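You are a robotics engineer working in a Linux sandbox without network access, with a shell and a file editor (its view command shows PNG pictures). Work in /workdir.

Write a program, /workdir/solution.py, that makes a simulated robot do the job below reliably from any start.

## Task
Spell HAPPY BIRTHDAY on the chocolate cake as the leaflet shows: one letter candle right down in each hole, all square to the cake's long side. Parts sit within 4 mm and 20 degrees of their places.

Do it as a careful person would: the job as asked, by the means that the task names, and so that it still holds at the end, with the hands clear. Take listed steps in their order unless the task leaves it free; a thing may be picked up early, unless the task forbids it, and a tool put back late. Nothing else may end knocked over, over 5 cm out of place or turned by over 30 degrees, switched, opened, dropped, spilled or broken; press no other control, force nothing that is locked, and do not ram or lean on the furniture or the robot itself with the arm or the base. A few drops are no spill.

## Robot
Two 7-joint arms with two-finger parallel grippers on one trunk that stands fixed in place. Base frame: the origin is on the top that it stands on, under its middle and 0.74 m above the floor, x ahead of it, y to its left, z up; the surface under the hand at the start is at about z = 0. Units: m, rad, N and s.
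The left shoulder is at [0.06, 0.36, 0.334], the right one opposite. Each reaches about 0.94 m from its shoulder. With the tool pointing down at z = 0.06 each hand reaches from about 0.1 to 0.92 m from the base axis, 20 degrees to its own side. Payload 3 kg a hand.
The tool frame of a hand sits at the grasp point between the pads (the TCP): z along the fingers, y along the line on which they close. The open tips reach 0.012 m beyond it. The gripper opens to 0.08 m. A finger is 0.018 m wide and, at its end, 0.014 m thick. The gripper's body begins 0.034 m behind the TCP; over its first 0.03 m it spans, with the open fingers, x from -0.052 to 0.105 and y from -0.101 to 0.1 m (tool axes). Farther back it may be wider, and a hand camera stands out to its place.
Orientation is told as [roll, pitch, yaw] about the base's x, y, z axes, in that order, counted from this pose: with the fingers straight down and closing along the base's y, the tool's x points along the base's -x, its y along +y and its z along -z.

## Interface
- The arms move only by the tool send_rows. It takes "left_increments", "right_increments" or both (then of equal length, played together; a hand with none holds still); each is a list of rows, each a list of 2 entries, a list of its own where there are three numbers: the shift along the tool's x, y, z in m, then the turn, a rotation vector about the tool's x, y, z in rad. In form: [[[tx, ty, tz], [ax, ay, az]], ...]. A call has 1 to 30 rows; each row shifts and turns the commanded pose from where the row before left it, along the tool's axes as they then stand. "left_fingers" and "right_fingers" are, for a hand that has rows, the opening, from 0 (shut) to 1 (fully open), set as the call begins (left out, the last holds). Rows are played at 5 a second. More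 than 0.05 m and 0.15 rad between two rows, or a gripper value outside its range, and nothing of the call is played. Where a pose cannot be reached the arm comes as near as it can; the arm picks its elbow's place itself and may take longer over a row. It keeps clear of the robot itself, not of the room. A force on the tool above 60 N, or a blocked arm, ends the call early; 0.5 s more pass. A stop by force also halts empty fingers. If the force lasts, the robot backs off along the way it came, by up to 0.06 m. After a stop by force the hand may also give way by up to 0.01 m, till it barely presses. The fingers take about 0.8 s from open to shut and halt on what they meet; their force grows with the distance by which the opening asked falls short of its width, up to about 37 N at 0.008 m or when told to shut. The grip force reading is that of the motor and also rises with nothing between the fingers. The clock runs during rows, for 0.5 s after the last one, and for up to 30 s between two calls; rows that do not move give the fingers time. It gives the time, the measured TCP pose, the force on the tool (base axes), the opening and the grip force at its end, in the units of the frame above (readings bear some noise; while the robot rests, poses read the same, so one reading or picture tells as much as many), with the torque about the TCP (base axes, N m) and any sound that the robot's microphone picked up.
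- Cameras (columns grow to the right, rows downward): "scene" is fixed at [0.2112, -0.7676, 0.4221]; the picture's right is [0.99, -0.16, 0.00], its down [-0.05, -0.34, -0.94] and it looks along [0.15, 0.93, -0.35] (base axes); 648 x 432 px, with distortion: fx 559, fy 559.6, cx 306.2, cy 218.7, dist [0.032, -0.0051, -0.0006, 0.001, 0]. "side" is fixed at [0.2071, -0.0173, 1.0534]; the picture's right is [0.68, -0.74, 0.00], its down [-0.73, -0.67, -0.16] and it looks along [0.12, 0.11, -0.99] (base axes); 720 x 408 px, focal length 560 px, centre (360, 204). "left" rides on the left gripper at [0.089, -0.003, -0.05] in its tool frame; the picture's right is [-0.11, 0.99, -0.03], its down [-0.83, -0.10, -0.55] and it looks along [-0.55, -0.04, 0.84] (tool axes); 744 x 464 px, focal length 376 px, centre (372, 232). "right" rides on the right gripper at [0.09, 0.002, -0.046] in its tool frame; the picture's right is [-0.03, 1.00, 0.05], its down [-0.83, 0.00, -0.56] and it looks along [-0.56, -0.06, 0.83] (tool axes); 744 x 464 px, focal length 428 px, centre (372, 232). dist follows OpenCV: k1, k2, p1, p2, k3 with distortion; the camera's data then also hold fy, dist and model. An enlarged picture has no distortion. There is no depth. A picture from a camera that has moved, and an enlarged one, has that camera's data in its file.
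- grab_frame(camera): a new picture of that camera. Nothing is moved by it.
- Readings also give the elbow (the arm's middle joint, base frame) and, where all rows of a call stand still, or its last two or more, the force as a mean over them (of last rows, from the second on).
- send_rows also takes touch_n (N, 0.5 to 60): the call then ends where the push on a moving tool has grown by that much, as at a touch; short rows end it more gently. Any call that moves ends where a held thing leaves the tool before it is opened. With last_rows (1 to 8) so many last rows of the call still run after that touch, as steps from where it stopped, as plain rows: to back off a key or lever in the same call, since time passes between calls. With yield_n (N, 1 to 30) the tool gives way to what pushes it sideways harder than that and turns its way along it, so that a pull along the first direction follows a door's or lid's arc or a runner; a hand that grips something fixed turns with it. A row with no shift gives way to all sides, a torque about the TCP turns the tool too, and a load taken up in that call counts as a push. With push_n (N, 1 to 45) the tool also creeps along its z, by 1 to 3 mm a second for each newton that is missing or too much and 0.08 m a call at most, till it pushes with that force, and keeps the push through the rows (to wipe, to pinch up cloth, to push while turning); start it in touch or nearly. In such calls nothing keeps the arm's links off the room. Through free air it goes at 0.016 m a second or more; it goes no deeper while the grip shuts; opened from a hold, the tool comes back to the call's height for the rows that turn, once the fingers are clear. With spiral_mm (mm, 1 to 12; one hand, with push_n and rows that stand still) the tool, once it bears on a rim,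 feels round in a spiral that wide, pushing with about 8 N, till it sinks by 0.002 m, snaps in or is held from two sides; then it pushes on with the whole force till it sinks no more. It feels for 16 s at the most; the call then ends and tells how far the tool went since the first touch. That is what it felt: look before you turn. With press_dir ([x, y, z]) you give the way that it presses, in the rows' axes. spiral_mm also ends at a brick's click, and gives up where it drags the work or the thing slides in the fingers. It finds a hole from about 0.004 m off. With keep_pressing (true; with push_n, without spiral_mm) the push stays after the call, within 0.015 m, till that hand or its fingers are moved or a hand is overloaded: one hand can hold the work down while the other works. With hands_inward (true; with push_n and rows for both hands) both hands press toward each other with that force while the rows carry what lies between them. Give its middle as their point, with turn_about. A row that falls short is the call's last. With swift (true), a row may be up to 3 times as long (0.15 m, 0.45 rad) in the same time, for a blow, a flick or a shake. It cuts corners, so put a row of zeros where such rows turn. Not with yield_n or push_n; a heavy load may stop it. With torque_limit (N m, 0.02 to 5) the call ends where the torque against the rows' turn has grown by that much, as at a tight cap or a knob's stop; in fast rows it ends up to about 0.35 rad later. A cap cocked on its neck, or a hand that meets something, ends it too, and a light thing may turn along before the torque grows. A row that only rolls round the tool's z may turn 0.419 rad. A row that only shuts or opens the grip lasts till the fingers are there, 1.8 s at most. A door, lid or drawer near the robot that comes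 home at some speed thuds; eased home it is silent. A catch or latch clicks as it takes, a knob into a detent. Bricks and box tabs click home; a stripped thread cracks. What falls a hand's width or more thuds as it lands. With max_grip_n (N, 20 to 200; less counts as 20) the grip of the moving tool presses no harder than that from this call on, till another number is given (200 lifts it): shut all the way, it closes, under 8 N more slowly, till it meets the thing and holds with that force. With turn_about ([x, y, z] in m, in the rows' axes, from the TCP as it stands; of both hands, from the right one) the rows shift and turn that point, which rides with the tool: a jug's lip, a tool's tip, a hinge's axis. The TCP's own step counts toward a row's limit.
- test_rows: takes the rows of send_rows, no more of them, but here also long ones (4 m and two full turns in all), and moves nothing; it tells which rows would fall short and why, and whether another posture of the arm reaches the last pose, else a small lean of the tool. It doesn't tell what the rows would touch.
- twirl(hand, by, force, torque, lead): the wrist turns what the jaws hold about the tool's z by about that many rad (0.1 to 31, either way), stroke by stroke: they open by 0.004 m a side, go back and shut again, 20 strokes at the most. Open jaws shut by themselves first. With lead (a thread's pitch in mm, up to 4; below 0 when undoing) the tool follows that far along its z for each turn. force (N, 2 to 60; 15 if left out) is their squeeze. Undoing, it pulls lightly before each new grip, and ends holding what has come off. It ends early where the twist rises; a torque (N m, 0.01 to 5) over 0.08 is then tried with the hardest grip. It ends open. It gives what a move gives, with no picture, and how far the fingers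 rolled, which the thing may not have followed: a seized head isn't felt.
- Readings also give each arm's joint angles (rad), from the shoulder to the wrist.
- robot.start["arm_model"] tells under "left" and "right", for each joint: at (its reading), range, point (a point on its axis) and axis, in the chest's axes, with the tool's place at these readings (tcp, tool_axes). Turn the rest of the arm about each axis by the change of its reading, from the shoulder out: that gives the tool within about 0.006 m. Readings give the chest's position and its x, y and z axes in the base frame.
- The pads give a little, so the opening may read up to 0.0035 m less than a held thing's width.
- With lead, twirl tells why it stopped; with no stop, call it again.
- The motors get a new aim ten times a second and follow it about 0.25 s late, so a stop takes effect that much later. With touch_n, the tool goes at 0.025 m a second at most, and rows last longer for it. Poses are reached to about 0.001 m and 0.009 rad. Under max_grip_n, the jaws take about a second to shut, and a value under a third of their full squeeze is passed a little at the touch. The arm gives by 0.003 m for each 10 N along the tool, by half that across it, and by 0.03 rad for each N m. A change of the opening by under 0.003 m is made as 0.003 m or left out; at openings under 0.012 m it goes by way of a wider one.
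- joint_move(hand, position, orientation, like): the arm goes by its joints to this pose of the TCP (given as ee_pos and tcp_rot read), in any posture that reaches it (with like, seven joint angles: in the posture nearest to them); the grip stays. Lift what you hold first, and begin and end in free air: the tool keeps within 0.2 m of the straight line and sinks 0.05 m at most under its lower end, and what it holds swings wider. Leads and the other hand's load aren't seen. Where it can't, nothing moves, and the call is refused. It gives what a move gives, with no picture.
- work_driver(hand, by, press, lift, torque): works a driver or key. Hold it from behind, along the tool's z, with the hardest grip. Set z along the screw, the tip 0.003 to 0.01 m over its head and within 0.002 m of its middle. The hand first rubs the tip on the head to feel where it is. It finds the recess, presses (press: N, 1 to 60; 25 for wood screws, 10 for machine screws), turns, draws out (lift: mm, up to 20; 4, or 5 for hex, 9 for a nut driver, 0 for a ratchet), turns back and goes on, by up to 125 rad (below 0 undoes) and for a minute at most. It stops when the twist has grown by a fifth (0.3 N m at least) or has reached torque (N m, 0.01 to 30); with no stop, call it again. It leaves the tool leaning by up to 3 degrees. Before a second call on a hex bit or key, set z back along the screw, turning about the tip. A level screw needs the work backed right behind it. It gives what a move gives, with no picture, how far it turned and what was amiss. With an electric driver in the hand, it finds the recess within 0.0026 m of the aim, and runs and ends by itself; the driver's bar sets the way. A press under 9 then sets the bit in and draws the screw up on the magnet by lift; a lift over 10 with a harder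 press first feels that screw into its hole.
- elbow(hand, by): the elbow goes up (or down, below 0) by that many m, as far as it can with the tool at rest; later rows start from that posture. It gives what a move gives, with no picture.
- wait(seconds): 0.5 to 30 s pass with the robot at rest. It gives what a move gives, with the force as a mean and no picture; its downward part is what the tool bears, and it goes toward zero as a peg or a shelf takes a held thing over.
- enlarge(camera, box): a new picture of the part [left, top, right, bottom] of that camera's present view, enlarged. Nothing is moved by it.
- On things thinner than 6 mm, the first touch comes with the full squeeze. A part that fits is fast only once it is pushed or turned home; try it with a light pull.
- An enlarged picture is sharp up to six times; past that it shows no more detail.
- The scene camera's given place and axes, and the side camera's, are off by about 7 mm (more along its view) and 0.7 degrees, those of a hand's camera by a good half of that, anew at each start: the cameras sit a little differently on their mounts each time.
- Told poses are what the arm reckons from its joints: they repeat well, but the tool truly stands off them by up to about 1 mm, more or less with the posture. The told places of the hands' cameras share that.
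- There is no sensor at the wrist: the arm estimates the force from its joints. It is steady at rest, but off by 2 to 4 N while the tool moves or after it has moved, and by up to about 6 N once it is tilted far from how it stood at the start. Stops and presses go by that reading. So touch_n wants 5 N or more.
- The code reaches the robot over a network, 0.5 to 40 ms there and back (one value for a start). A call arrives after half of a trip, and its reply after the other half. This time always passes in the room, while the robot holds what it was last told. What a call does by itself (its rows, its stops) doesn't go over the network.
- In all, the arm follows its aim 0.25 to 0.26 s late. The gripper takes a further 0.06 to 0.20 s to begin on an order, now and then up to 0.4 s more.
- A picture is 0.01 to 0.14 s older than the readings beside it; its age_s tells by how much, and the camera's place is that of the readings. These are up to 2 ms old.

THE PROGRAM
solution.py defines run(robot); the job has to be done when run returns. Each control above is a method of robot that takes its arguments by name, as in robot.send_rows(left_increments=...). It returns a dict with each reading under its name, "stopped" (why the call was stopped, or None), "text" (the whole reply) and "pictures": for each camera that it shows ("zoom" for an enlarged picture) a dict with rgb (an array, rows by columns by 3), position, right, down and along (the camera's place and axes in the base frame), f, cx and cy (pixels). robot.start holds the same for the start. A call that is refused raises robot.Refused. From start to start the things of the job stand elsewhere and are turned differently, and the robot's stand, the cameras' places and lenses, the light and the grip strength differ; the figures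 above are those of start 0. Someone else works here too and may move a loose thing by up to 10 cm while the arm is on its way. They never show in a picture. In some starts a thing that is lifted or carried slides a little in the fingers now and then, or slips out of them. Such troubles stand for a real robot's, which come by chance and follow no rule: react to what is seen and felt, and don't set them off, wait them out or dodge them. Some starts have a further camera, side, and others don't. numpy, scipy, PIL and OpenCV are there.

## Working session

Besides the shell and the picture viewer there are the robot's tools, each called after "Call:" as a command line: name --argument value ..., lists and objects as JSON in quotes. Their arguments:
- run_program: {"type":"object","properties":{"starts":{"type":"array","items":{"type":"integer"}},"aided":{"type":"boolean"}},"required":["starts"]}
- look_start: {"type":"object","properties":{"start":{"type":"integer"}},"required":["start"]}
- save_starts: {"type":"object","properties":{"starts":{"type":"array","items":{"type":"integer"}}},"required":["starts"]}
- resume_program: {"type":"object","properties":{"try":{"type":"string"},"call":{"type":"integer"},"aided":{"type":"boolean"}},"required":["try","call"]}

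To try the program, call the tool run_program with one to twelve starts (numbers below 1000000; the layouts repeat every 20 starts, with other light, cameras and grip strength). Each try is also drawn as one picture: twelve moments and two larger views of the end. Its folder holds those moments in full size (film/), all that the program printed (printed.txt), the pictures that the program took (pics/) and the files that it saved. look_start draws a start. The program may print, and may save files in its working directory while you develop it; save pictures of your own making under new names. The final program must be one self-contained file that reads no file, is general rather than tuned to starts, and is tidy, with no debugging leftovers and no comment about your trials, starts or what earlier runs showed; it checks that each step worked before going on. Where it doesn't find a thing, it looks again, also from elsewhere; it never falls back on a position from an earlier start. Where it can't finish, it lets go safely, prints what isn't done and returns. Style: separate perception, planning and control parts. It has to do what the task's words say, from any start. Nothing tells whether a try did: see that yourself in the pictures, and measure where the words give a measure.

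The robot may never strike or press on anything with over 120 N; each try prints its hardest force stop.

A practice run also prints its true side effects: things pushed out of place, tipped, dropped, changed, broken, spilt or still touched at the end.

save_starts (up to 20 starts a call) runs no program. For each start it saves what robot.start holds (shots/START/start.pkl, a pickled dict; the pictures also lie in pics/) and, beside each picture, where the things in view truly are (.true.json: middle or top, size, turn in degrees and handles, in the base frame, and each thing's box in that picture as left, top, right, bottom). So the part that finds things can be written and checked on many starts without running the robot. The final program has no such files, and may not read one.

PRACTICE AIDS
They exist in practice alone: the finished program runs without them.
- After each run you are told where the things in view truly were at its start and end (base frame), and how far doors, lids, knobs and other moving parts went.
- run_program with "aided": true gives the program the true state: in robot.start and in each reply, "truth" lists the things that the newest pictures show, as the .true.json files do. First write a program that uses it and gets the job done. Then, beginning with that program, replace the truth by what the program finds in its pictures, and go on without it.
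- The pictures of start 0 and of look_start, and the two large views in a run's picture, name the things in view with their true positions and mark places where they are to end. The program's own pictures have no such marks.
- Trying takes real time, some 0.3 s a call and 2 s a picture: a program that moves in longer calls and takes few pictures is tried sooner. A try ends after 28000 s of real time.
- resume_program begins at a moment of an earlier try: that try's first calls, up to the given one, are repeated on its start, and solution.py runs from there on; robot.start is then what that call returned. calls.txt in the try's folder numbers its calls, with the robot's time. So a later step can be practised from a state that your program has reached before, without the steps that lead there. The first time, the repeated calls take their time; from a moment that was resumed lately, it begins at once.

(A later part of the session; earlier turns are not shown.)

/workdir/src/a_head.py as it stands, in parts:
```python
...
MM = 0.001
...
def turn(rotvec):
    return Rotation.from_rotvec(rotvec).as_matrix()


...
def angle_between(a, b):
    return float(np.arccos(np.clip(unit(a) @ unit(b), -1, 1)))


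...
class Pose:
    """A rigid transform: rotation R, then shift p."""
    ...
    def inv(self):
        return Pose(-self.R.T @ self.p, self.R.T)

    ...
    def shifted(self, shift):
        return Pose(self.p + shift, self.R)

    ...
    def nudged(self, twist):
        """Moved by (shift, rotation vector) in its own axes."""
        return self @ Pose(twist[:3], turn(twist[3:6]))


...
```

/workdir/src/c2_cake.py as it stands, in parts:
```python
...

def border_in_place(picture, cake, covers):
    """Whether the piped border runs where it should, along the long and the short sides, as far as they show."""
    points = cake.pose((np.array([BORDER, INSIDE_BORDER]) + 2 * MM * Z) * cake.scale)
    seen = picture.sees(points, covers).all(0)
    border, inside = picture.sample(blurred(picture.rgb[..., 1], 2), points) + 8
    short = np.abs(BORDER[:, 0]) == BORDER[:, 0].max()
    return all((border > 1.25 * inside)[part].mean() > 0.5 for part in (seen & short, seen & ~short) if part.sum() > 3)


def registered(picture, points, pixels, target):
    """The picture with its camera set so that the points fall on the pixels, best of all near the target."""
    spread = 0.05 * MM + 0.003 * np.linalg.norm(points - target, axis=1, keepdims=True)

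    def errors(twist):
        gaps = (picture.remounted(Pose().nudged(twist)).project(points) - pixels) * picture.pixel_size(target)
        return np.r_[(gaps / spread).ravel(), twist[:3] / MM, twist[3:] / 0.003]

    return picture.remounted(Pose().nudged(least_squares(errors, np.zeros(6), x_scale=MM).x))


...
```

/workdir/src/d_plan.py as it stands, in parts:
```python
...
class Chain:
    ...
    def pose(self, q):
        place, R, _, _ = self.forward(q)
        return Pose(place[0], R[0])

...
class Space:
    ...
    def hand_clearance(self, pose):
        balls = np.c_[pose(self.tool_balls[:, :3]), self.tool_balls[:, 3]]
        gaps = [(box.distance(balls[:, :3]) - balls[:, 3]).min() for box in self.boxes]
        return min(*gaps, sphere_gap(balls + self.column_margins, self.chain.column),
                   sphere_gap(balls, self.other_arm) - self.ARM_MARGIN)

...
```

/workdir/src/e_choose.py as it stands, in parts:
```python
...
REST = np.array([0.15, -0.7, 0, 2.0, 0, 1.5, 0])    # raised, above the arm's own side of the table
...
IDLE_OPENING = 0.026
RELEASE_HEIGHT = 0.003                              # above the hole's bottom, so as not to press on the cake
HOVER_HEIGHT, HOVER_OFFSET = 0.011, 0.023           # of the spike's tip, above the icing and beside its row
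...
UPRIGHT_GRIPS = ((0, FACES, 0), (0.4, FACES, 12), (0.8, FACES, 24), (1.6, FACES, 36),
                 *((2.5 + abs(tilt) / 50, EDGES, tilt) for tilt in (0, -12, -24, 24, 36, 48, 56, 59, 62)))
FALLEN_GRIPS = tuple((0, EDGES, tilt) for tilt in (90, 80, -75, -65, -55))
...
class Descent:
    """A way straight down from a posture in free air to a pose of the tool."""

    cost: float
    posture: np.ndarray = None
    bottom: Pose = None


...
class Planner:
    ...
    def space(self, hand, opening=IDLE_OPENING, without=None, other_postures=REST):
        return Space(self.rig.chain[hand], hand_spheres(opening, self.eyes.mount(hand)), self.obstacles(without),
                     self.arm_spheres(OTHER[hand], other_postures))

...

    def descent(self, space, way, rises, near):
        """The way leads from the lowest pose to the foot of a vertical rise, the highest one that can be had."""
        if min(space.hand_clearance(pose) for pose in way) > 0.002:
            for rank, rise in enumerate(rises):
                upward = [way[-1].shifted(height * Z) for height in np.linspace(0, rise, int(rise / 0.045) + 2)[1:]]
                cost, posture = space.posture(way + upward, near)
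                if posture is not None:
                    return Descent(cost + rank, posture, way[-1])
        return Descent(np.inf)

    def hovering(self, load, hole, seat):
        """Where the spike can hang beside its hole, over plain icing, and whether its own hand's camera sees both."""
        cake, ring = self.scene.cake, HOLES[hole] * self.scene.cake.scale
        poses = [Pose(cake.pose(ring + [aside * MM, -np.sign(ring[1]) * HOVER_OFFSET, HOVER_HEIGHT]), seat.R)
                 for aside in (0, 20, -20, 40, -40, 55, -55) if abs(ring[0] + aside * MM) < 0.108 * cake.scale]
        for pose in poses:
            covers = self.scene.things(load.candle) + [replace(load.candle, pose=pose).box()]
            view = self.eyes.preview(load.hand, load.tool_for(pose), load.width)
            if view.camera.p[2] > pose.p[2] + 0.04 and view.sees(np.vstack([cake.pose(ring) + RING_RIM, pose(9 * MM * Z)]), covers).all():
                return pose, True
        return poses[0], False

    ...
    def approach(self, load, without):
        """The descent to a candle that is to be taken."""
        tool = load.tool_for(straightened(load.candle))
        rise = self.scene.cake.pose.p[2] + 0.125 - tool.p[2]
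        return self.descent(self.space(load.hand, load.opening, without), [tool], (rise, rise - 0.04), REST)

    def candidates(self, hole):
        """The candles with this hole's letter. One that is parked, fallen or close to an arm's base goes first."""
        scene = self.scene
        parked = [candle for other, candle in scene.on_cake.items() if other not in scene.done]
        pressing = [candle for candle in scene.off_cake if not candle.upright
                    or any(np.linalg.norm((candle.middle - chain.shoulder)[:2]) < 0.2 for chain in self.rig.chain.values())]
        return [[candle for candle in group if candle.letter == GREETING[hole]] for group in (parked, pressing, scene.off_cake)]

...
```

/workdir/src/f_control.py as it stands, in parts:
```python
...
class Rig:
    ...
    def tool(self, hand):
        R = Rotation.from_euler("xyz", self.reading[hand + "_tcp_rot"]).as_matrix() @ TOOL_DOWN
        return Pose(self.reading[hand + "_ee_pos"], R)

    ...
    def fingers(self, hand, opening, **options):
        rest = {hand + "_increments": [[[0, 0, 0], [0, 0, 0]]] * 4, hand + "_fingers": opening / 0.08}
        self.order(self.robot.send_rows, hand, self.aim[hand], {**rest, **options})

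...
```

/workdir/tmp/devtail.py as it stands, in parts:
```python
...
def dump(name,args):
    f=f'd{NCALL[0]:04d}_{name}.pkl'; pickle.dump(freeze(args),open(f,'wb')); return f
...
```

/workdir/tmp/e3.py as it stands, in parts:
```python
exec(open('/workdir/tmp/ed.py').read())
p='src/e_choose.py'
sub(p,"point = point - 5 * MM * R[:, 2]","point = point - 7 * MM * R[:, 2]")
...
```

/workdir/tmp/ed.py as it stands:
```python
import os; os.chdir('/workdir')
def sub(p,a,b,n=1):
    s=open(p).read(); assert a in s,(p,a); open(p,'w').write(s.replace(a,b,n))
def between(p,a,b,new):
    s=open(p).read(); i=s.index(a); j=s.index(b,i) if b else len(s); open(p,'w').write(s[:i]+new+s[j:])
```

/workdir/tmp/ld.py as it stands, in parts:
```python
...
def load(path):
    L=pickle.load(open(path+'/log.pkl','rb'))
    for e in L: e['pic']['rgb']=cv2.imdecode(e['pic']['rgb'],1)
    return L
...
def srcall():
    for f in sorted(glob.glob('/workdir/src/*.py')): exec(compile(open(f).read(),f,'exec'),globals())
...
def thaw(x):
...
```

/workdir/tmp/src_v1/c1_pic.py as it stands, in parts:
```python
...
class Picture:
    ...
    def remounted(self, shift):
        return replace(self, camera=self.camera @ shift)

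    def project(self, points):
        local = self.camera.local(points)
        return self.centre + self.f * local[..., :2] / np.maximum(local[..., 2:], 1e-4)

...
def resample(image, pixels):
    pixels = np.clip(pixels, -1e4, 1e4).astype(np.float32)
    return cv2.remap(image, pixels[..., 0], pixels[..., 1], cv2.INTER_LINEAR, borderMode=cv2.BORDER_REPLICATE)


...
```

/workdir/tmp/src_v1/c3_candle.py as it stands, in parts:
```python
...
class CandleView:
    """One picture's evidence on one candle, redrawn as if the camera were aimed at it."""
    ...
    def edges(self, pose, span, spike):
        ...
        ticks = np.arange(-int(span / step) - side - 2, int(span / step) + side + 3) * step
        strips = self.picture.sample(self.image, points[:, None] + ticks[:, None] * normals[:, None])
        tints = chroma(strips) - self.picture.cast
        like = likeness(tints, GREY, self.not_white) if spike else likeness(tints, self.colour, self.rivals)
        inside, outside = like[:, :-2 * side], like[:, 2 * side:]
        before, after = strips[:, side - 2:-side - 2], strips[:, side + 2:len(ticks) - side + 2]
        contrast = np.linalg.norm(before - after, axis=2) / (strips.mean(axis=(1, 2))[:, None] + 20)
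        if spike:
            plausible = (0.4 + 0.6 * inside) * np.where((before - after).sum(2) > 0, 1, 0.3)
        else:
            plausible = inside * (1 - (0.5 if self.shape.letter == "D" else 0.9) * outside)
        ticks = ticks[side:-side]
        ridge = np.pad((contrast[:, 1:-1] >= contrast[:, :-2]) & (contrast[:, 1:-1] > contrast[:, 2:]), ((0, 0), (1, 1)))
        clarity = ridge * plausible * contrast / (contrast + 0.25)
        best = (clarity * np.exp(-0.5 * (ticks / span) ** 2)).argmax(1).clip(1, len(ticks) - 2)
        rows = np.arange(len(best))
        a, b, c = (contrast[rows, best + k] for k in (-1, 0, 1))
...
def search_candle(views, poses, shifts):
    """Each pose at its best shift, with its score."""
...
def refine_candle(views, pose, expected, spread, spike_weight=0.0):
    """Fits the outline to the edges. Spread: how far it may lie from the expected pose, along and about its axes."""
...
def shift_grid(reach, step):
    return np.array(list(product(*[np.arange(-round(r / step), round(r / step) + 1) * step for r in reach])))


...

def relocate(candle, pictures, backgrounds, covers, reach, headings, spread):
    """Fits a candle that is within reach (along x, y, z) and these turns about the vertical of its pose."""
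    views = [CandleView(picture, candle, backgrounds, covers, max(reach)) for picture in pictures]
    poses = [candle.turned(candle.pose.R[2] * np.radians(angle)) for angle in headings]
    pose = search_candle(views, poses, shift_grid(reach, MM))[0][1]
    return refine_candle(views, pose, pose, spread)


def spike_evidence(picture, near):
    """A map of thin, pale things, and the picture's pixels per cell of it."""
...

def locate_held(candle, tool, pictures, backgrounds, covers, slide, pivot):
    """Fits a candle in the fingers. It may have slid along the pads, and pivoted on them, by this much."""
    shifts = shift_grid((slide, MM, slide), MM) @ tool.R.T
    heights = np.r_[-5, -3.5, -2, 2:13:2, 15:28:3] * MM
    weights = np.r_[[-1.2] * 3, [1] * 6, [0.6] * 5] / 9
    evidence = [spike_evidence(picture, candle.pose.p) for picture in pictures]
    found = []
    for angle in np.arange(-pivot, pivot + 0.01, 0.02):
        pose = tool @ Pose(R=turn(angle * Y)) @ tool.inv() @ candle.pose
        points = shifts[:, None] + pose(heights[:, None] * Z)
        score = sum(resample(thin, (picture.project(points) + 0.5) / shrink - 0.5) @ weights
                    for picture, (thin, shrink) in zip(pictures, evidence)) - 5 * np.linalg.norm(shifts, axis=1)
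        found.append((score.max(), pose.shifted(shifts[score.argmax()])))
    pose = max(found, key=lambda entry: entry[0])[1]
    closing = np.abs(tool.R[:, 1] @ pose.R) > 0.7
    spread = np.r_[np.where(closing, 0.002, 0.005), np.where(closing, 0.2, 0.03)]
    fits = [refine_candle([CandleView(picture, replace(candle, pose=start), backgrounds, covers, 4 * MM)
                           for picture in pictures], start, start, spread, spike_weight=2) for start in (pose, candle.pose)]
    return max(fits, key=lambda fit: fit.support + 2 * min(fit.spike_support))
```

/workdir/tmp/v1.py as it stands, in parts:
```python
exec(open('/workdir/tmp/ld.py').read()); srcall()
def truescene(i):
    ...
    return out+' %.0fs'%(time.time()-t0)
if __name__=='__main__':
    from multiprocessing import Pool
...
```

```bash
cd /workdir && cat > tmp/e4.py <<'EOF'
exec(open('/workdir/tmp/ed.py').read())
p='src/e_choose.py'
between(p,"    def descent(self","    def hovering",'''    def descent(self, space, way, rises, near):
        """The way leads from the lowest pose to the foot of a rise into free air, the first one that can be had."""
        if min(space.hand_clearance(pose) for pose in way) > 0.002:
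            for rank, (height, ahead) in enumerate(product(rises, (0, 0.03))):
                upward = [way[-1].shifted(share * (height * Z + ahead * X)) for share in (0.5, 1)]
                cost, posture = space.posture(way + upward, near)
                if posture is not None:
                    return Descent(cost + rank / 2, posture, way[0])
        return Descent(np.inf)

''')
between(p,"        rise = self.scene.cake.pose.p[2] + 0.125","    def candidates",'''        way = [tool, tool.shifted(LIFT * Z)]
        rise = self.scene.cake.pose.p[2] + 0.125 - way[1].p[2]
        return self.descent(self.space(load.hand, load.opening, without), way, (rise, rise - 0.04), REST)

''')
sub(p,"RELEASE_HEIGHT = 0.003 ","LIFT = 0.04                                         # draws a spike well out of its hole\nRELEASE_HEIGHT = 0.003 ")
sub(p,'"""A way straight down from a posture','"""A way down from a posture')
sub(p,"(0, -12, -24, 24, 36, 48, 56, 59, 62)","(0, -12, -24, -34, 24, 36, 48, 57, 60, 63)")
EOF
python tmp/e4.py; time python tmp/v1.py 9 2
```

```text
 9(13) 33 Hr:3 AlE24:9>9 Ar:3 Pr:3 PrE24:6>10 Pl:3 Yl:2 Br:2 Ir12:3 RrE60b:7>12 Rl:3 Tr:2 Hr:4 Dl12:3 Al:3 Yl12:3 68s
 2(13) 33 Hl:3 Al:3 Pr:3 Pl12:3 Yl12:3 Br:4 Ir24:3 RlE12:6>10 Rl:3 Tl:3 Hr12:4 Dl:3 Al:3 Yr12:4 54s
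real	1m8.671s
user	2m1.210s
sys	0m1.244s
```

```bash
cd /workdir && grep -h "refused" runs/018_start*/log.txt | cut -c1-420; echo; grep -n "SETBACK" runs/018_start*/log.txt | cut -c1-150
```

```text
 105   174   33/ 185 SETBACK the left arm refused a move: it found no way there; nothing moved [array([ 0.007, -0.702,  0.   ,  2.002, -0.005,  1.499,  0.005]), array([ 0.81 ,  0.031, -0.021,  2.452,  0.003,  0.658, -0.531])]
 204   330   64/ 474 SETBACK the left arm refused a move: it found no way there; nothing moved [array([ 0.003, -0.698,  0.002,  2.   , -0.002,  1.499,  0.003]), array([ 0.759,  0.033,  0.03 ,  2.449, -0.002,  0.665, -0.531])]
 315   486   55/ 615 SETBACK the left arm refused a move: it found no way there; nothing moved [array([-0.504, -0.124,  1.026,  2.4  , -0.117,  1.307,  0.763]), array([-0.002, -0.7  ,  0.   ,  1.998,  0.003,  1.503, -0.003])]
 404   619   78/ 934 SETBACK the right arm refused a move: it found no way there; nothing moved [array([ 0.895,  0.267,  0.044,  2.11 , -0.017,  0.763, -0.429]), array([ 0.002, -0.154,  0.002,  0.824, -0.005,  2.131, -0.002])]
 194   333   59/ 452 SETBACK the left arm refused a move: it found no way there; nothing moved [array([ 0.546, -0.627, -0.609,  2.944, -2.492,  0.271,  1.895]), array([ 0.82 ,  0.183,  0.087,  2.258, -0.031,  0.702, -0.611])]
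 247   421   75/ 633 SETBACK the left arm refused a move: it found no way there; nothing moved [array([ 0.548, -0.628, -0.609,  2.948, -2.485,  0.278,  1.894]), array([ 0.923,  0.175, -0.017,  2.271,  0.   ,  0.695, -0.635])]
 300   516   93/ 830 SETBACK the left arm refused a move: it found no way there; nothing moved [array([ 0.539, -0.625, -0.6  ,  2.946, -2.477,  0.272,  1.885]), array([ 0.935,  0.176, -0.03 ,  2.269,  0.012,  0.695, -0.648])]

runs/018_start1/log.txt:42: 105   174   33/ 185 SETBACK the left arm refused a move: it found no way there; nothing moved [array([ 0.007, -0.702,  0. 
runs/018_start1/log.txt:69: 156   251   49/ 330 SETBACK the spike of the A doesn't show clearly [array([ 1.063, -0.435,  0.178,  2.896,  2.368, -0.194
runs/018_start1/log.txt:98: 204   330   64/ 474 SETBACK the left arm refused a move: it found no way there; nothing moved [array([ 0.003, -0.698,  0.0
runs/018_start2/log.txt:17:  50    82   14/  71 SETBACK the right arm fell short: stopped (right hand): the force on the tool passed its limit at 98 N
runs/018_start2/log.txt:90: 196   316   49/ 368 SETBACK the cake is no longer where it was [array([ 0.492,  0.396,  0.646,  2.225, -0.403,  0.637, -0.
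runs/018_start2/log.txt:133: 274   440   67/ 594 SETBACK the left arm fell short: out of reach [array([ 0.939,  0.524,  0.26 ,  1.869, -0.396,  1.255,
runs/018_start2/log.txt:174: 336   539   81/ 715 SETBACK the left arm found no clear way [array([ 0.77 ,  0.393,  0.449,  1.874, -0.389,  1.363, -0.31
runs/018_start2/log.txt:221: 441   695   98/ 895 SETBACK the left arm can't get down to the R [array([ 0.562,  0.644,  0.757,  2.054, -0.798,  0.295, 
runs/018_start2/log.txt:235: 482   764  110/ 955 SETBACK the left arm can't get down to the R [array([ 0.559,  0.646,  0.761,  2.049, -0.813,  0.3  , 
runs/018_start2/log.txt:249: 530   844  119/1016 SETBACK the left arm can't get down to the R [array([ 0.552,  0.651,  0.77 ,  2.051, -0.843,  0.302, 
runs/018_start3/log.txt:156: 315   486   55/ 615 SETBACK the left arm refused a move: it found no way there; nothing moved [array([-0.504, -0.124,  1.
runs/018_start3/log.txt:230: 429   651   74/ 855 SETBACK the D doesn't sit right [array([ 0.553, -0.483, -0.009,  2.78 ,  0.414,  0.789, -1.723]), arr
runs/018_start3/log.txt:244: 472   717   84/ 910 SETBACK no D was found within reach [array([ 0.469,  0.482,  0.862,  1.852, -0.447,  1.054,  0.197]),
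runs/018_start3/log.txt:258: 514   784   93/ 964 SETBACK no D was found within reach [array([-0.002, -0.702,  0.   ,  2.002,  0.002,  1.499,  0.003]),
runs/018_start4/log.txt:43: 115   185   33/ 200 SETBACK the spike of the A doesn't show clearly [array([ 0.925,  0.34 ,  0.03 ,  2.21 , -0.019,  0.59 
runs/018_start4/log.txt:175: 348   528   65/ 710 SETBACK the cake is no longer where it was [array([ 0.873,  0.387,  0.065,  2.131, -0.042,  0.621, -0
runs/018_start4/log.txt:208: 404   619   78/ 934 SETBACK the right arm refused a move: it found no way there; nothing moved [array([ 0.895,  0.267,  0
runs/018_start5/log.txt:32:  88   158   33/ 162 SETBACK the right arm fell short: stopped in row 3 (right hand): the force on the tool changed by as m
runs/018_start5/log.txt:93: 194   333   59/ 452 SETBACK the left arm refused a move: it found no way there; nothing moved [array([ 0.546, -0.627, -0.6
runs/018_start5/log.txt:124: 247   421   75/ 633 SETBACK the left arm refused a move: it found no way there; nothing moved [array([ 0.548, -0.628, -0.
runs/018_start5/log.txt:154: 300   516   93/ 830 SETBACK the left arm refused a move: it found no way there; nothing moved [array([ 0.539, -0.625, -0.
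runs/018_start6/log.txt:202: 390   562   60/ 722 SETBACK the spike of the A doesn't show clearly [array([ 0.532,  0.019,  0.049,  2.335,  0.717,  0.77
runs/018_start6/log.txt:239: 438   630   68/ 847 SETBACK the spike of the A doesn't show clearly [array([ 0.466,  0.119,  0.157,  2.114,  0.428,  0.90
runs/018_start6/log.txt:278: 488   701   75/ 979 SETBACK the spike of the A doesn't show clearly [array([ 0.525,  0.019,  0.056,  2.335,  0.71 ,  0.77
```

```bash
cd /workdir && sed -n '103,107p' runs/018_start1/calls.txt | cut -c1-330; sed -n '312,316p' runs/018_start3/calls.txt | cut -c1-330;  sed -n '400,405p' runs/018_start4/calls.txt | cut -c1-330; sed -n '192,195p' runs/018_start5/calls.txt | cut -c1-330; sed -n '40,41p' runs/018_start1/log.txt | cut -c1-260; sed -n '153,155p' runs/018_start3/log.txt | cut -c1-260;  sed -n '203,207p' runs/018_start4/log.txt | cut -c1-260; sed -n '90,92p' runs/018_start5/log.txt | cut -c1-260
```

```text
103 172.0 s joint_move
104 173.7 s joint_move
105 176.5 s send_rows
106 176.5 s test_rows
107 177.2 s send_rows
312 482.0 s send_rows
313 484.1 s joint_move
314 485.8 s joint_move
315 487.2 s send_rows
316 488.8 s joint_move
400 613.1 s joint_move
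401 614.7 s joint_move
402 617.3 s joint_move
403 618.9 s joint_move
404 619.0 s test_rows
405 619.7 s send_rows
192 330.9 s joint_move
193 332.7 s joint_move
194 334.1 s send_rows
195 334.1 s test_rows
 104   172   32/ 183       joint [ 0.399 -0.019  0.187] 0.0089 [-0.1, 1.2, -0.6] [(array([ 0.1, -0.2, 21. ]), 3)]
 104   174   33/ 184   top [ 0.81   0.031 -0.021  2.452  0.003  0.658 -0.531] watch [ 1.021 -0.43   0.176  2.871  2.488 -0.189 -2.265] [-0.169 -0.255  0.132]
 312   480   54/ 610       send_ [0.44  0.353 0.197] 0.0094 [2.2, -1.3, 0.5] [(array([-1. , -0.1, 24.7]), 3)]
 313   482   55/ 613       joint [0.423 0.286 0.348] 0.0094 [1.0, 0.9, 1.1] [(array([-1. ,  0.4, 24.2]), 11)]
 314   484   55/ 615       joint [0.401 0.203 0.228] 0.0094 [0.8, 2.1, 0.7] [(array([-1.3, -0.8, 23.8]), 33)]
 391   591   73/ 870       joint [0.42  0.36  0.646] 0.009 [0.5, 1.7, 1.5] [(array([ 0.6,  0.2, 20.7]), 17)]
 397   604   77/ 898   candles 5 of 5 Y[356. 311.] H[345. 370.] T[430. 325.] A[ 349. -313.] D[ 419. -287.]
 400   611   78/ 917       joint [0.53  0.121 0.449] 0.009 [-0.6, 0.8, 1.2] [(array([ 1.1,  0.3, 20.3]), 8)]
 401   613   78/ 921       joint [ 0.4   -0.105  0.19 ] 0.009 [1.2, 2.2, 2.3] [(array([ 0.6,  0.7, 20. ]), 3)]
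 401   615   78/ 922   top [ 0.895  0.265  0.044  2.112 -0.017  0.763 -0.429] watch [ 1.093 -0.47  -1.226  2.838 -2.472 -0.239  1.385] [-0.182  0.158  0.105]
 189   321   58/ 434       send_ [0.318 0.282 0.186] 0.0084 [-0.4, 0.6, -1.0] [(array([ 0.4, -0.9, 20.9]), 4)]
 190   323   58/ 438       joint [0.391 0.063 0.182] 0.0084 [-0.7, 0.9, -1.6] [(array([ 0.7, -0.5, 20.7]), 4)]
 190   326   59/ 439   top [ 0.82   0.183  0.087  2.258 -0.031  0.702 -0.611] watch [ 1.092 -0.474 -0.798  2.959 -2.448  0.017  1.77 ] [-0.174 -0.166  0.105]
```

```bash
cd /workdir && cat > tmp/w1.py <<'EOF'
exec(open('/workdir/tmp/ld.py').read()); srcall()
def one(f):
    c,tool,pics,bg,cov,slide,pivot=thaw(pickle.load(open(f,'rb')))
    t=time.time(); fit=locate_held(c,tool,pics,bg,cov,slide,pivot); t=time.time()-t
    own=min(pics,key=lambda p:np.linalg.norm(p.camera.p-tool.p))
    r=[]
    for dz in (0,0.014):
        k=replace(c,pose=fit.pose.shifted(dz*Z)); g=relocate(k,[own],bg,cov,(0,0,20*MM),(0,),(0.001,0.001,0.01,0.01,0.01,0.01))
        r+=[g.support,(g.pose.p[2]-fit.pose.p[2])*1000]
    return f[14:30],fit.pose.p,fit.support,fit.spike_support,t,c.letter,r
if __name__=='__main__':
    from multiprocessing import Pool
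    with Pool(2) as p: R=p.map(one,sorted(glob.glob('/workdir/runs/018_start*/d*locate_held.pkl')))
    import os
    if len(sys.argv)>1: pickle.dump(R,open('/workdir/tmp/w1.pkl','wb'))
    B=pickle.load(open('/workdir/tmp/w1.pkl','rb'))
    for r,b in zip(R,B):
        if min(r[3])<0.65 or min(b[3])<0.65 or np.abs(r[1]-b[1]).max()>0.0003 or max(abs(r[6][1]),abs(r[6][3]))>3: print(r[0],r[5],((r[1]-b[1])*1000).round(1),'%.2f'%r[2],np.round(r[3],2),'was',np.round(b[3],2),'slide',np.round(r[6],2))
    print(np.mean([r[4] for r in R]),np.percentile([r[6] for r in R],[0,10,50,90,100],axis=0).round(2))
EOF
export OMP_NUM_THREADS=1; time python tmp/w1.py base
```

```text
018_start1/d0082 H [0. 0. 0.] 0.86 [0.87 0.63] was [0.87 0.63] slide [0.88 0.17 0.86 0.2 ]
018_start1/d0154 A [0. 0. 0.] 0.93 [0.51 0.89] was [0.51 0.89] slide [0.79 0.22 0.79 0.29]
018_start1/d0156 A [0. 0. 0.] 0.91 [0.43 0.7 ] was [0.43 0.7 ] slide [0.79 0.24 0.79 0.3 ]
018_start2/d0243 P [0. 0. 0.] 0.85 [0.93 0.6 ] was [0.93 0.6 ] slide [0.9  0.58 0.9  0.54]
018_start3/d0288 R [0. 0. 0.] 0.74 [0.92 0.81] was [0.92 0.81] slide [ 0.76 -3.58  0.75 -3.51]
018_start3/d0364 T [0. 0. 0.] 0.69 [0.91 0.89] was [0.91 0.89] slide [ 0.38 -9.48  0.36 -9.32]
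018_start3/d0421 D [0. 0. 0.] 0.71 [0.85 0.93] was [0.85 0.93] slide [  0.49 -20.49   0.47  -3.28]
018_start4/d0113 A [0. 0. 0.] 0.95 [0.94 0.4 ] was [0.94 0.4 ] slide [0.99 0.08 0.99 0.07]
018_start4/d0115 A [0. 0. 0.] 0.95 [0.96 0.3 ] was [0.96 0.3 ] slide [0.99 0.06 1.   0.04]
018_start4/d0260 Y [0. 0. 0.] 0.83 [0.94 0.39] was [0.94 0.39] slide [0.83 0.21 0.83 0.26]
018_start4/d0262 Y [0. 0. 0.] 0.87 [0.96 0.53] was [0.96 0.53] slide [0.94 0.09 0.94 0.13]
018_start4/d0552 D [0. 0. 0.] 0.64 [0.87 0.66] was [0.87 0.66] slide [  0.4  -14.6    0.73  -2.03]
018_start4/d0580 A [0. 0. 0.] 0.93 [0.93 0.48] was [0.93 0.48] slide [0.99 0.14 0.99 0.13]
018_start6/d0080 H [0. 0. 0.] 0.85 [0.62 0.88] was [0.62 0.88] slide [0.86 0.33 0.87 0.34]
018_start6/d0106 A [0. 0. 0.] 0.89 [0.82 0.59] was [0.82 0.59] slide [0.94 0.19 0.87 0.15]
018_start6/d0133 P [0. 0. 0.] 0.84 [0.59 0.87] was [0.59 0.87] slide [0.89 0.36 0.89 0.34]
018_start6/d0217 B [0. 0. 0.] 0.85 [0.61 0.86] was [0.61 0.86] slide [ 0.86 -0.07  0.86 -0.12]
018_start6/d0244 I [0. 0. 0.] 0.89 [0.62 0.87] was [0.62 0.87] slide [0.93 0.33 0.91 0.31]
018_start6/d0303 T [0. 0. 0.] 0.92 [0.82 0.62] was [0.82 0.62] slide [0.94 0.28 0.93 0.24]
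018_start6/d0388 A [0. 0. 0.] 0.77 [0.83 0.  ] was [0.83 0.  ] slide [ 0.9  -0.56  0.9  -0.51]
018_start6/d0390 A [0. 0. 0.] 0.76 [0.74 0.  ] was [0.74 0.  ] slide [ 0.91 -0.36  0.9  -0.3 ]
018_start6/d0436 A [0. 0. 0.] 0.88 [0.84 0.  ] was [0.84 0.  ] slide [0.86 0.09 0.89 0.1 ]
018_start6/d0438 A [0. 0. 0.] 0.86 [0.81 0.  ] was [0.81 0.  ] slide [0.9  0.16 0.91 0.11]
018_start6/d0486 A [0. 0. 0.] 0.72 [0.87 0.  ] was [0.87 0.  ] slide [ 0.87 -1.15  0.9  -1.15]
018_start6/d0488 A [0. 0. 0.] 0.57 [0.8 0. ] was [0.8 0. ] slide [0.81 0.2  0.87 0.18]
0.3964912850281288 [[  0.38 -20.49   0.36  -9.32]
 [  0.77  -0.42   0.78  -0.4 ]
 [  0.9    0.25   0.9    0.29]
 [  0.98   0.84   0.98   0.88]
 [  0.99   1.82   1.     1.91]]
real	0m21.260s
user	0m37.645s
sys	0m0.652s
```

```bash
cd /workdir && cat > tmp/e5.py <<'EOF'
exec(open('/workdir/tmp/ed.py').read())
p='src/c3_candle.py'
sub(p,"\n\n\n\n\ndef relocate","\n\n\ndef relocate")
sub(p,"sum(2) > 0, 1, 0.3)","sum(2) > 0, 1, 0.6)")
between(p,"def locate_held(",None,'''def pivoted(pose, tool, angle):
    """The pose of a held candle after it has pivoted on the pads."""
    return tool @ Pose(R=turn(angle * Y)) @ tool.inv() @ pose


def search_spike(pictures, poses, shifts):
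    """The shifted pose whose spike lies best on something thin and pale, and ends where that ends."""
    heights = np.r_[-5, -3.5, -2, 2:13:2, 15:28:3] * MM
    weights = np.r_[[-1.2] * 3, [1] * 6, [0.6] * 5] / 9
    evidence = [spike_evidence(picture, poses[len(poses) // 2].p) for picture in pictures]
    found = []
    for pose in poses:
        points = shifts[:, None] + pose(heights[:, None] * Z)
        score = sum(resample(thin, (picture.project(points) + 0.5) / shrink - 0.5) @ weights
                    for picture, (thin, shrink) in zip(pictures, evidence)) - 5 * np.linalg.norm(shifts, axis=1)
        found.append((score.max(), pose.shifted(shifts[score.argmax()])))
    return max(found, key=lambda entry: entry[0])[1]


def locate_held(candle, tool, pictures, backgrounds, covers, slide, pivot):
    """Fits a candle in the fingers. It may have slid on the pads (sideways, up or down), and pivoted, by this much."""
    closing = np.abs(tool.R[:, 1] @ candle.pose.R) > 0.7
    shifts = shift_grid(np.where(closing, MM, [slide[0], *slide]), MM) @ candle.pose.R.T
    poses = [pivoted(candle.pose, tool, angle) for angle in np.arange(-pivot, pivot + 0.01, 0.02)]
    views = [CandleView(picture, candle, backgrounds, covers, max(slide) + 4 * MM) for picture in pictures]
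    starts = (candle.pose, search_spike(pictures, poses, shifts), search_candle(views, poses[::5], shifts)[0][1])
    spread = np.r_[np.where(closing, 0.002, 0.005), np.where(closing, np.clip(pivot, 0.03, 0.2), 0.03)]
    fits = [refine_candle(views, start, start, spread, spike_weight=2) for start in starts]
    return max(fits, key=lambda fit: fit.support + sum(fit.spike_support))


def is_pinned_down(fit, pictures):
    """Whether two views that cross each other both bear out the spike's point."""
    views = [(support, picture.camera.p - fit.pose.p) for support, picture in zip(fit.spike_support, pictures) if support > 0.4]
    return fit.support > 0.5 and any(a[0] + b[0] > 1.15 and angle_between(a[1], b[1]) > 0.45 for a, b in combinations(views, 2))


def has_keeled_over(candle, tool, pictures, backgrounds, covers):
    """Whether a held candle has pivoted far on the pads, as it does when its spike is pressed on the icing."""
    views = [CandleView(picture, candle, backgrounds, covers, 3 * MM) for picture in pictures]
    shifts = shift_grid((2 * MM, 0, 2 * MM), MM) @ tool.R.T
    straight, keeled = (search_candle(views, [pivoted(candle.pose, tool, side * angle) for angle in angles for side in (-1, 1)], shifts)[0][0]
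                        for angles in ((0, 0.1), (0.45, 0.6, 0.75)))
    return keeled > max(straight + 0.15, 0.4)
''')
p='src/c2_cake.py'
between(p,"def border_in_place(","def registered(","")
sub(p,'''def registered(picture, points, pixels, target):
    """The picture with its camera set so that the points fall on the pixels, best of all near the target."""''','''def registration(picture, points, pixels, target):
    """The shift of the picture's camera that makes the points fall on the pixels, best of all near the target."""''')
sub(p,"return picture.remounted(Pose().nudged(least_squares(errors, np.zeros(6), x_scale=MM).x))","return Pose().nudged(least_squares(errors, np.zeros(6), x_scale=MM).x)")
p='tmp/w1.py'
sub(p,"cov,slide,pivot); t=","cov,(slide,slide),pivot); t=")
sub(p,"g=relocate(k,[own],bg,cov,(0,0,20*MM),(0,),(0.001,0.001,0.01,0.01,0.01,0.01))","g=locate_held(k,tool,[own],bg,cov,(0,20*MM),0)")
sub(p,"r+=[g.support,","r+=[g.support+g.spike_support[0],")
sub(p,"    return f[14:30]","    k=replace(c,pose=fit.pose); r+=[is_pinned_down(fit,pics),has_keeled_over(k,tool,pics,bg,cov),has_keeled_over(replace(k,pose=pivoted(k.pose,tool,0.5)),tool,pics,bg,cov)]\n    return f[14:30]")
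sub(p,"min(r[3])<0.65 or min(b[3])<0.65","min(r[3])<0.55 or min(b[3])<0.55")
sub(p,"axis=0).round(2))","axis=0).round(2),np.mean([r[6] for r in R],0))")
EOF
python tmp/e5.py; export OMP_NUM_THREADS=1; time python tmp/w1.py
```

```text
018_start1/d0154 A [-0.  0. -0.] 0.93 [0.5  0.89] was [0.51 0.89] slide [1.77 0.76 1.81 1.28 1.   0.   0.  ]
018_start1/d0156 A [-0.1 -0.3 -0.1] 0.88 [0.45 0.8 ] was [0.43 0.7 ] slide [1.75 0.67 1.83 3.58 1.   0.   0.  ]
018_start2/d0243 P [-0.1 -0.8 -0.6] 0.79 [0.89 0.9 ] was [0.93 0.6 ] slide [1.84 1.59 1.87 3.16 1.   0.   0.  ]
018_start4/d0113 A [ 0.  -0.2  0. ] 0.96 [0.89 0.62] was [0.94 0.4 ] slide [1.97 0.25 1.97 0.2  1.   0.   0.  ]
018_start4/d0115 A [ 0. -0. -0.] 0.95 [0.96 0.33] was [0.96 0.3 ] slide [1.97 0.29 1.97 0.36 0.   0.   0.  ]
018_start4/d0260 Y [ 0.2 -0.4 -0.7] 0.64 [0.96 0.71] was [0.94 0.39] slide [1.8  1.72 1.77 2.22 1.   0.   0.  ]
018_start4/d0262 Y [ 0.  -0.1 -0. ] 0.86 [0.95 0.69] was [0.96 0.53] slide [1.91 0.34 1.92 0.69 1.   0.   0.  ]
018_start4/d0552 D [ 0.1  0.  -0. ] 0.64 [0.88 0.66] was [0.87 0.66] slide [ 1.59 -0.36  1.63  4.44  1.    0.    0.  ]
018_start4/d0580 A [ 0. -0.  0.] 0.93 [0.93 0.57] was [0.93 0.48] slide [1.96 0.47 1.96 0.55 1.   0.   0.  ]
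018_start5/d0169 A [ 0.  0. -0.] 0.87 [0.83 0.74] was [0.82 0.74] slide [1.83 0.01 1.85 3.34 1.   0.   0.  ]
018_start6/d0106 A [ 0.1  0.1 -0.4] 0.76 [0.94 0.9 ] was [0.82 0.59] slide [1.88 1.21 1.88 1.19 1.   0.   0.  ]
018_start6/d0388 A [-0. -0. -0.] 0.77 [0.84 0.  ] was [0.83 0.  ] slide [ 0.93 -0.32  0.9  -1.11  0.    0.    0.  ]
018_start6/d0390 A [ 0.  -0.2 -0. ] 0.75 [0.71 0.  ] was [0.74 0.  ] slide [ 0.94  0.02  0.91 -0.75  0.    0.    0.  ]
018_start6/d0436 A [-0.   0.  -0.1] 0.90 [0.92 0.  ] was [0.84 0.  ] slide [ 0.9  -0.05  0.84 -0.86  0.    0.    0.  ]
018_start6/d0438 A [ 0.   0.1 -0. ] 0.87 [0.84 0.  ] was [0.81 0.  ] slide [ 0.95  0.02  0.86 -0.86  0.    0.    0.  ]
018_start6/d0486 A [-0.  -0.1 -0. ] 0.74 [0.86 0.  ] was [0.87 0.  ] slide [ 0.9  -0.81  0.89 -1.59  0.    0.    0.  ]
018_start6/d0488 A [-0.1 -0.1  0.2] 0.71 [0.75 0.  ] was [0.8 0. ] slide [ 0.95 -0.    0.92 -0.64  0.    0.    0.  ]
0.42443845600917424 [[ 0.9  -0.81  0.84 -1.59  0.    0.    0.  ]
 [ 1.37 -0.18  1.31 -0.57  0.    0.    0.  ]
 [ 1.84  0.65  1.85  0.83  1.    0.    0.  ]
 [ 1.93  1.63  1.95  2.39  1.    0.    0.  ]
 [ 1.97  2.38  1.97  4.44  1.    0.    1.  ]] [1.7383 0.6866 1.7397 0.9111 0.8621 0.     0.0172]
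real	0m36.249s
user	1m5.053s
sys	0m0.719s
```

```bash
cd /workdir && cat > tmp/w2.py <<'EOF'
exec(open('/workdir/tmp/ld.py').read()); srcall()
def sc(candle,tool,pictures,backgrounds,covers):
    views = [CandleView(picture, candle, backgrounds, covers, 3 * MM) for picture in pictures]
    shifts = shift_grid((2 * MM, 0, 2 * MM), MM) @ tool.R.T
    return [search_candle(views, [pivoted(candle.pose, tool, side * angle) for angle in angles for side in (-1, 1)], shifts)[0][0]
                        for angles in ((0, 0.1), (0.45, 0.6, 0.75))]
def sp(candle,tool,picture):
    thin,shrink=spike_evidence(picture,candle.pose.p); r=[]
    for angles in ((0,0.03),np.arange(0.35,0.8,0.03)):
        P=np.array([pivoted(candle.pose,tool,s*a)(np.outer(np.arange(10,29,2)*MM,Z)) for a in angles for s in(-1,1)])
        r.append(np.percentile(resample(thin,(picture.project(P)+0.5)/shrink-0.5),30,axis=1).max())
    return r
def one(f):
    c,tool,pics,bg,cov,slide,pivot=thaw(pickle.load(open(f,'rb')))
    fit=locate_held(c,tool,pics,bg,cov,(slide,slide),pivot)
    w=max(pics,key=lambda p:np.linalg.norm(p.camera.p-tool.p)); k=replace(c,pose=fit.pose); k2=replace(k,pose=pivoted(k.pose,tool,0.5))
    return sc(k,tool,[w],bg,cov)+sc(k2,tool,[w],bg,cov)+sp(k,tool,w)+sp(k2,tool,w)
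if __name__=='__main__':
    from multiprocessing import Pool
    with Pool(2) as p: R=np.array(p.map(one,sorted(glob.glob('/workdir/runs/018_start*/d*locate_held.pkl'))))
    print(np.percentile(np.c_[R,R[:,1::2]-R[:,::2]],[0,10,25,50,75,90,100],axis=0).round(2))
EOF
export OMP_NUM_THREADS=1; time python tmp/w2.py
```

```text
[[ 0.06  0.06  0.02  0.07  0.01  0.03  0.    0.04 -0.22 -0.03 -0.95 -0.03]
 [ 0.12  0.08  0.04  0.12  0.15  0.04  0.01  0.24 -0.13  0.04 -0.91  0.19]
 [ 0.16  0.13  0.06  0.15  0.49  0.05  0.02  0.49 -0.08  0.08 -0.89  0.47]
 [ 0.22  0.15  0.11  0.21  0.89  0.06  0.02  0.89 -0.06  0.1  -0.83  0.86]
 [ 0.27  0.18  0.15  0.26  0.94  0.08  0.04  0.95 -0.02  0.12 -0.41  0.92]
 [ 0.29  0.22  0.21  0.3   0.97  0.09  0.07  0.97 -0.    0.16 -0.07  0.95]
 [ 0.36  0.25  0.24  0.33  0.99  0.36  0.11  0.99  0.04  0.21  0.31  0.97]]
real	0m18.115s
user	0m32.416s
sys	0m0.410s
```

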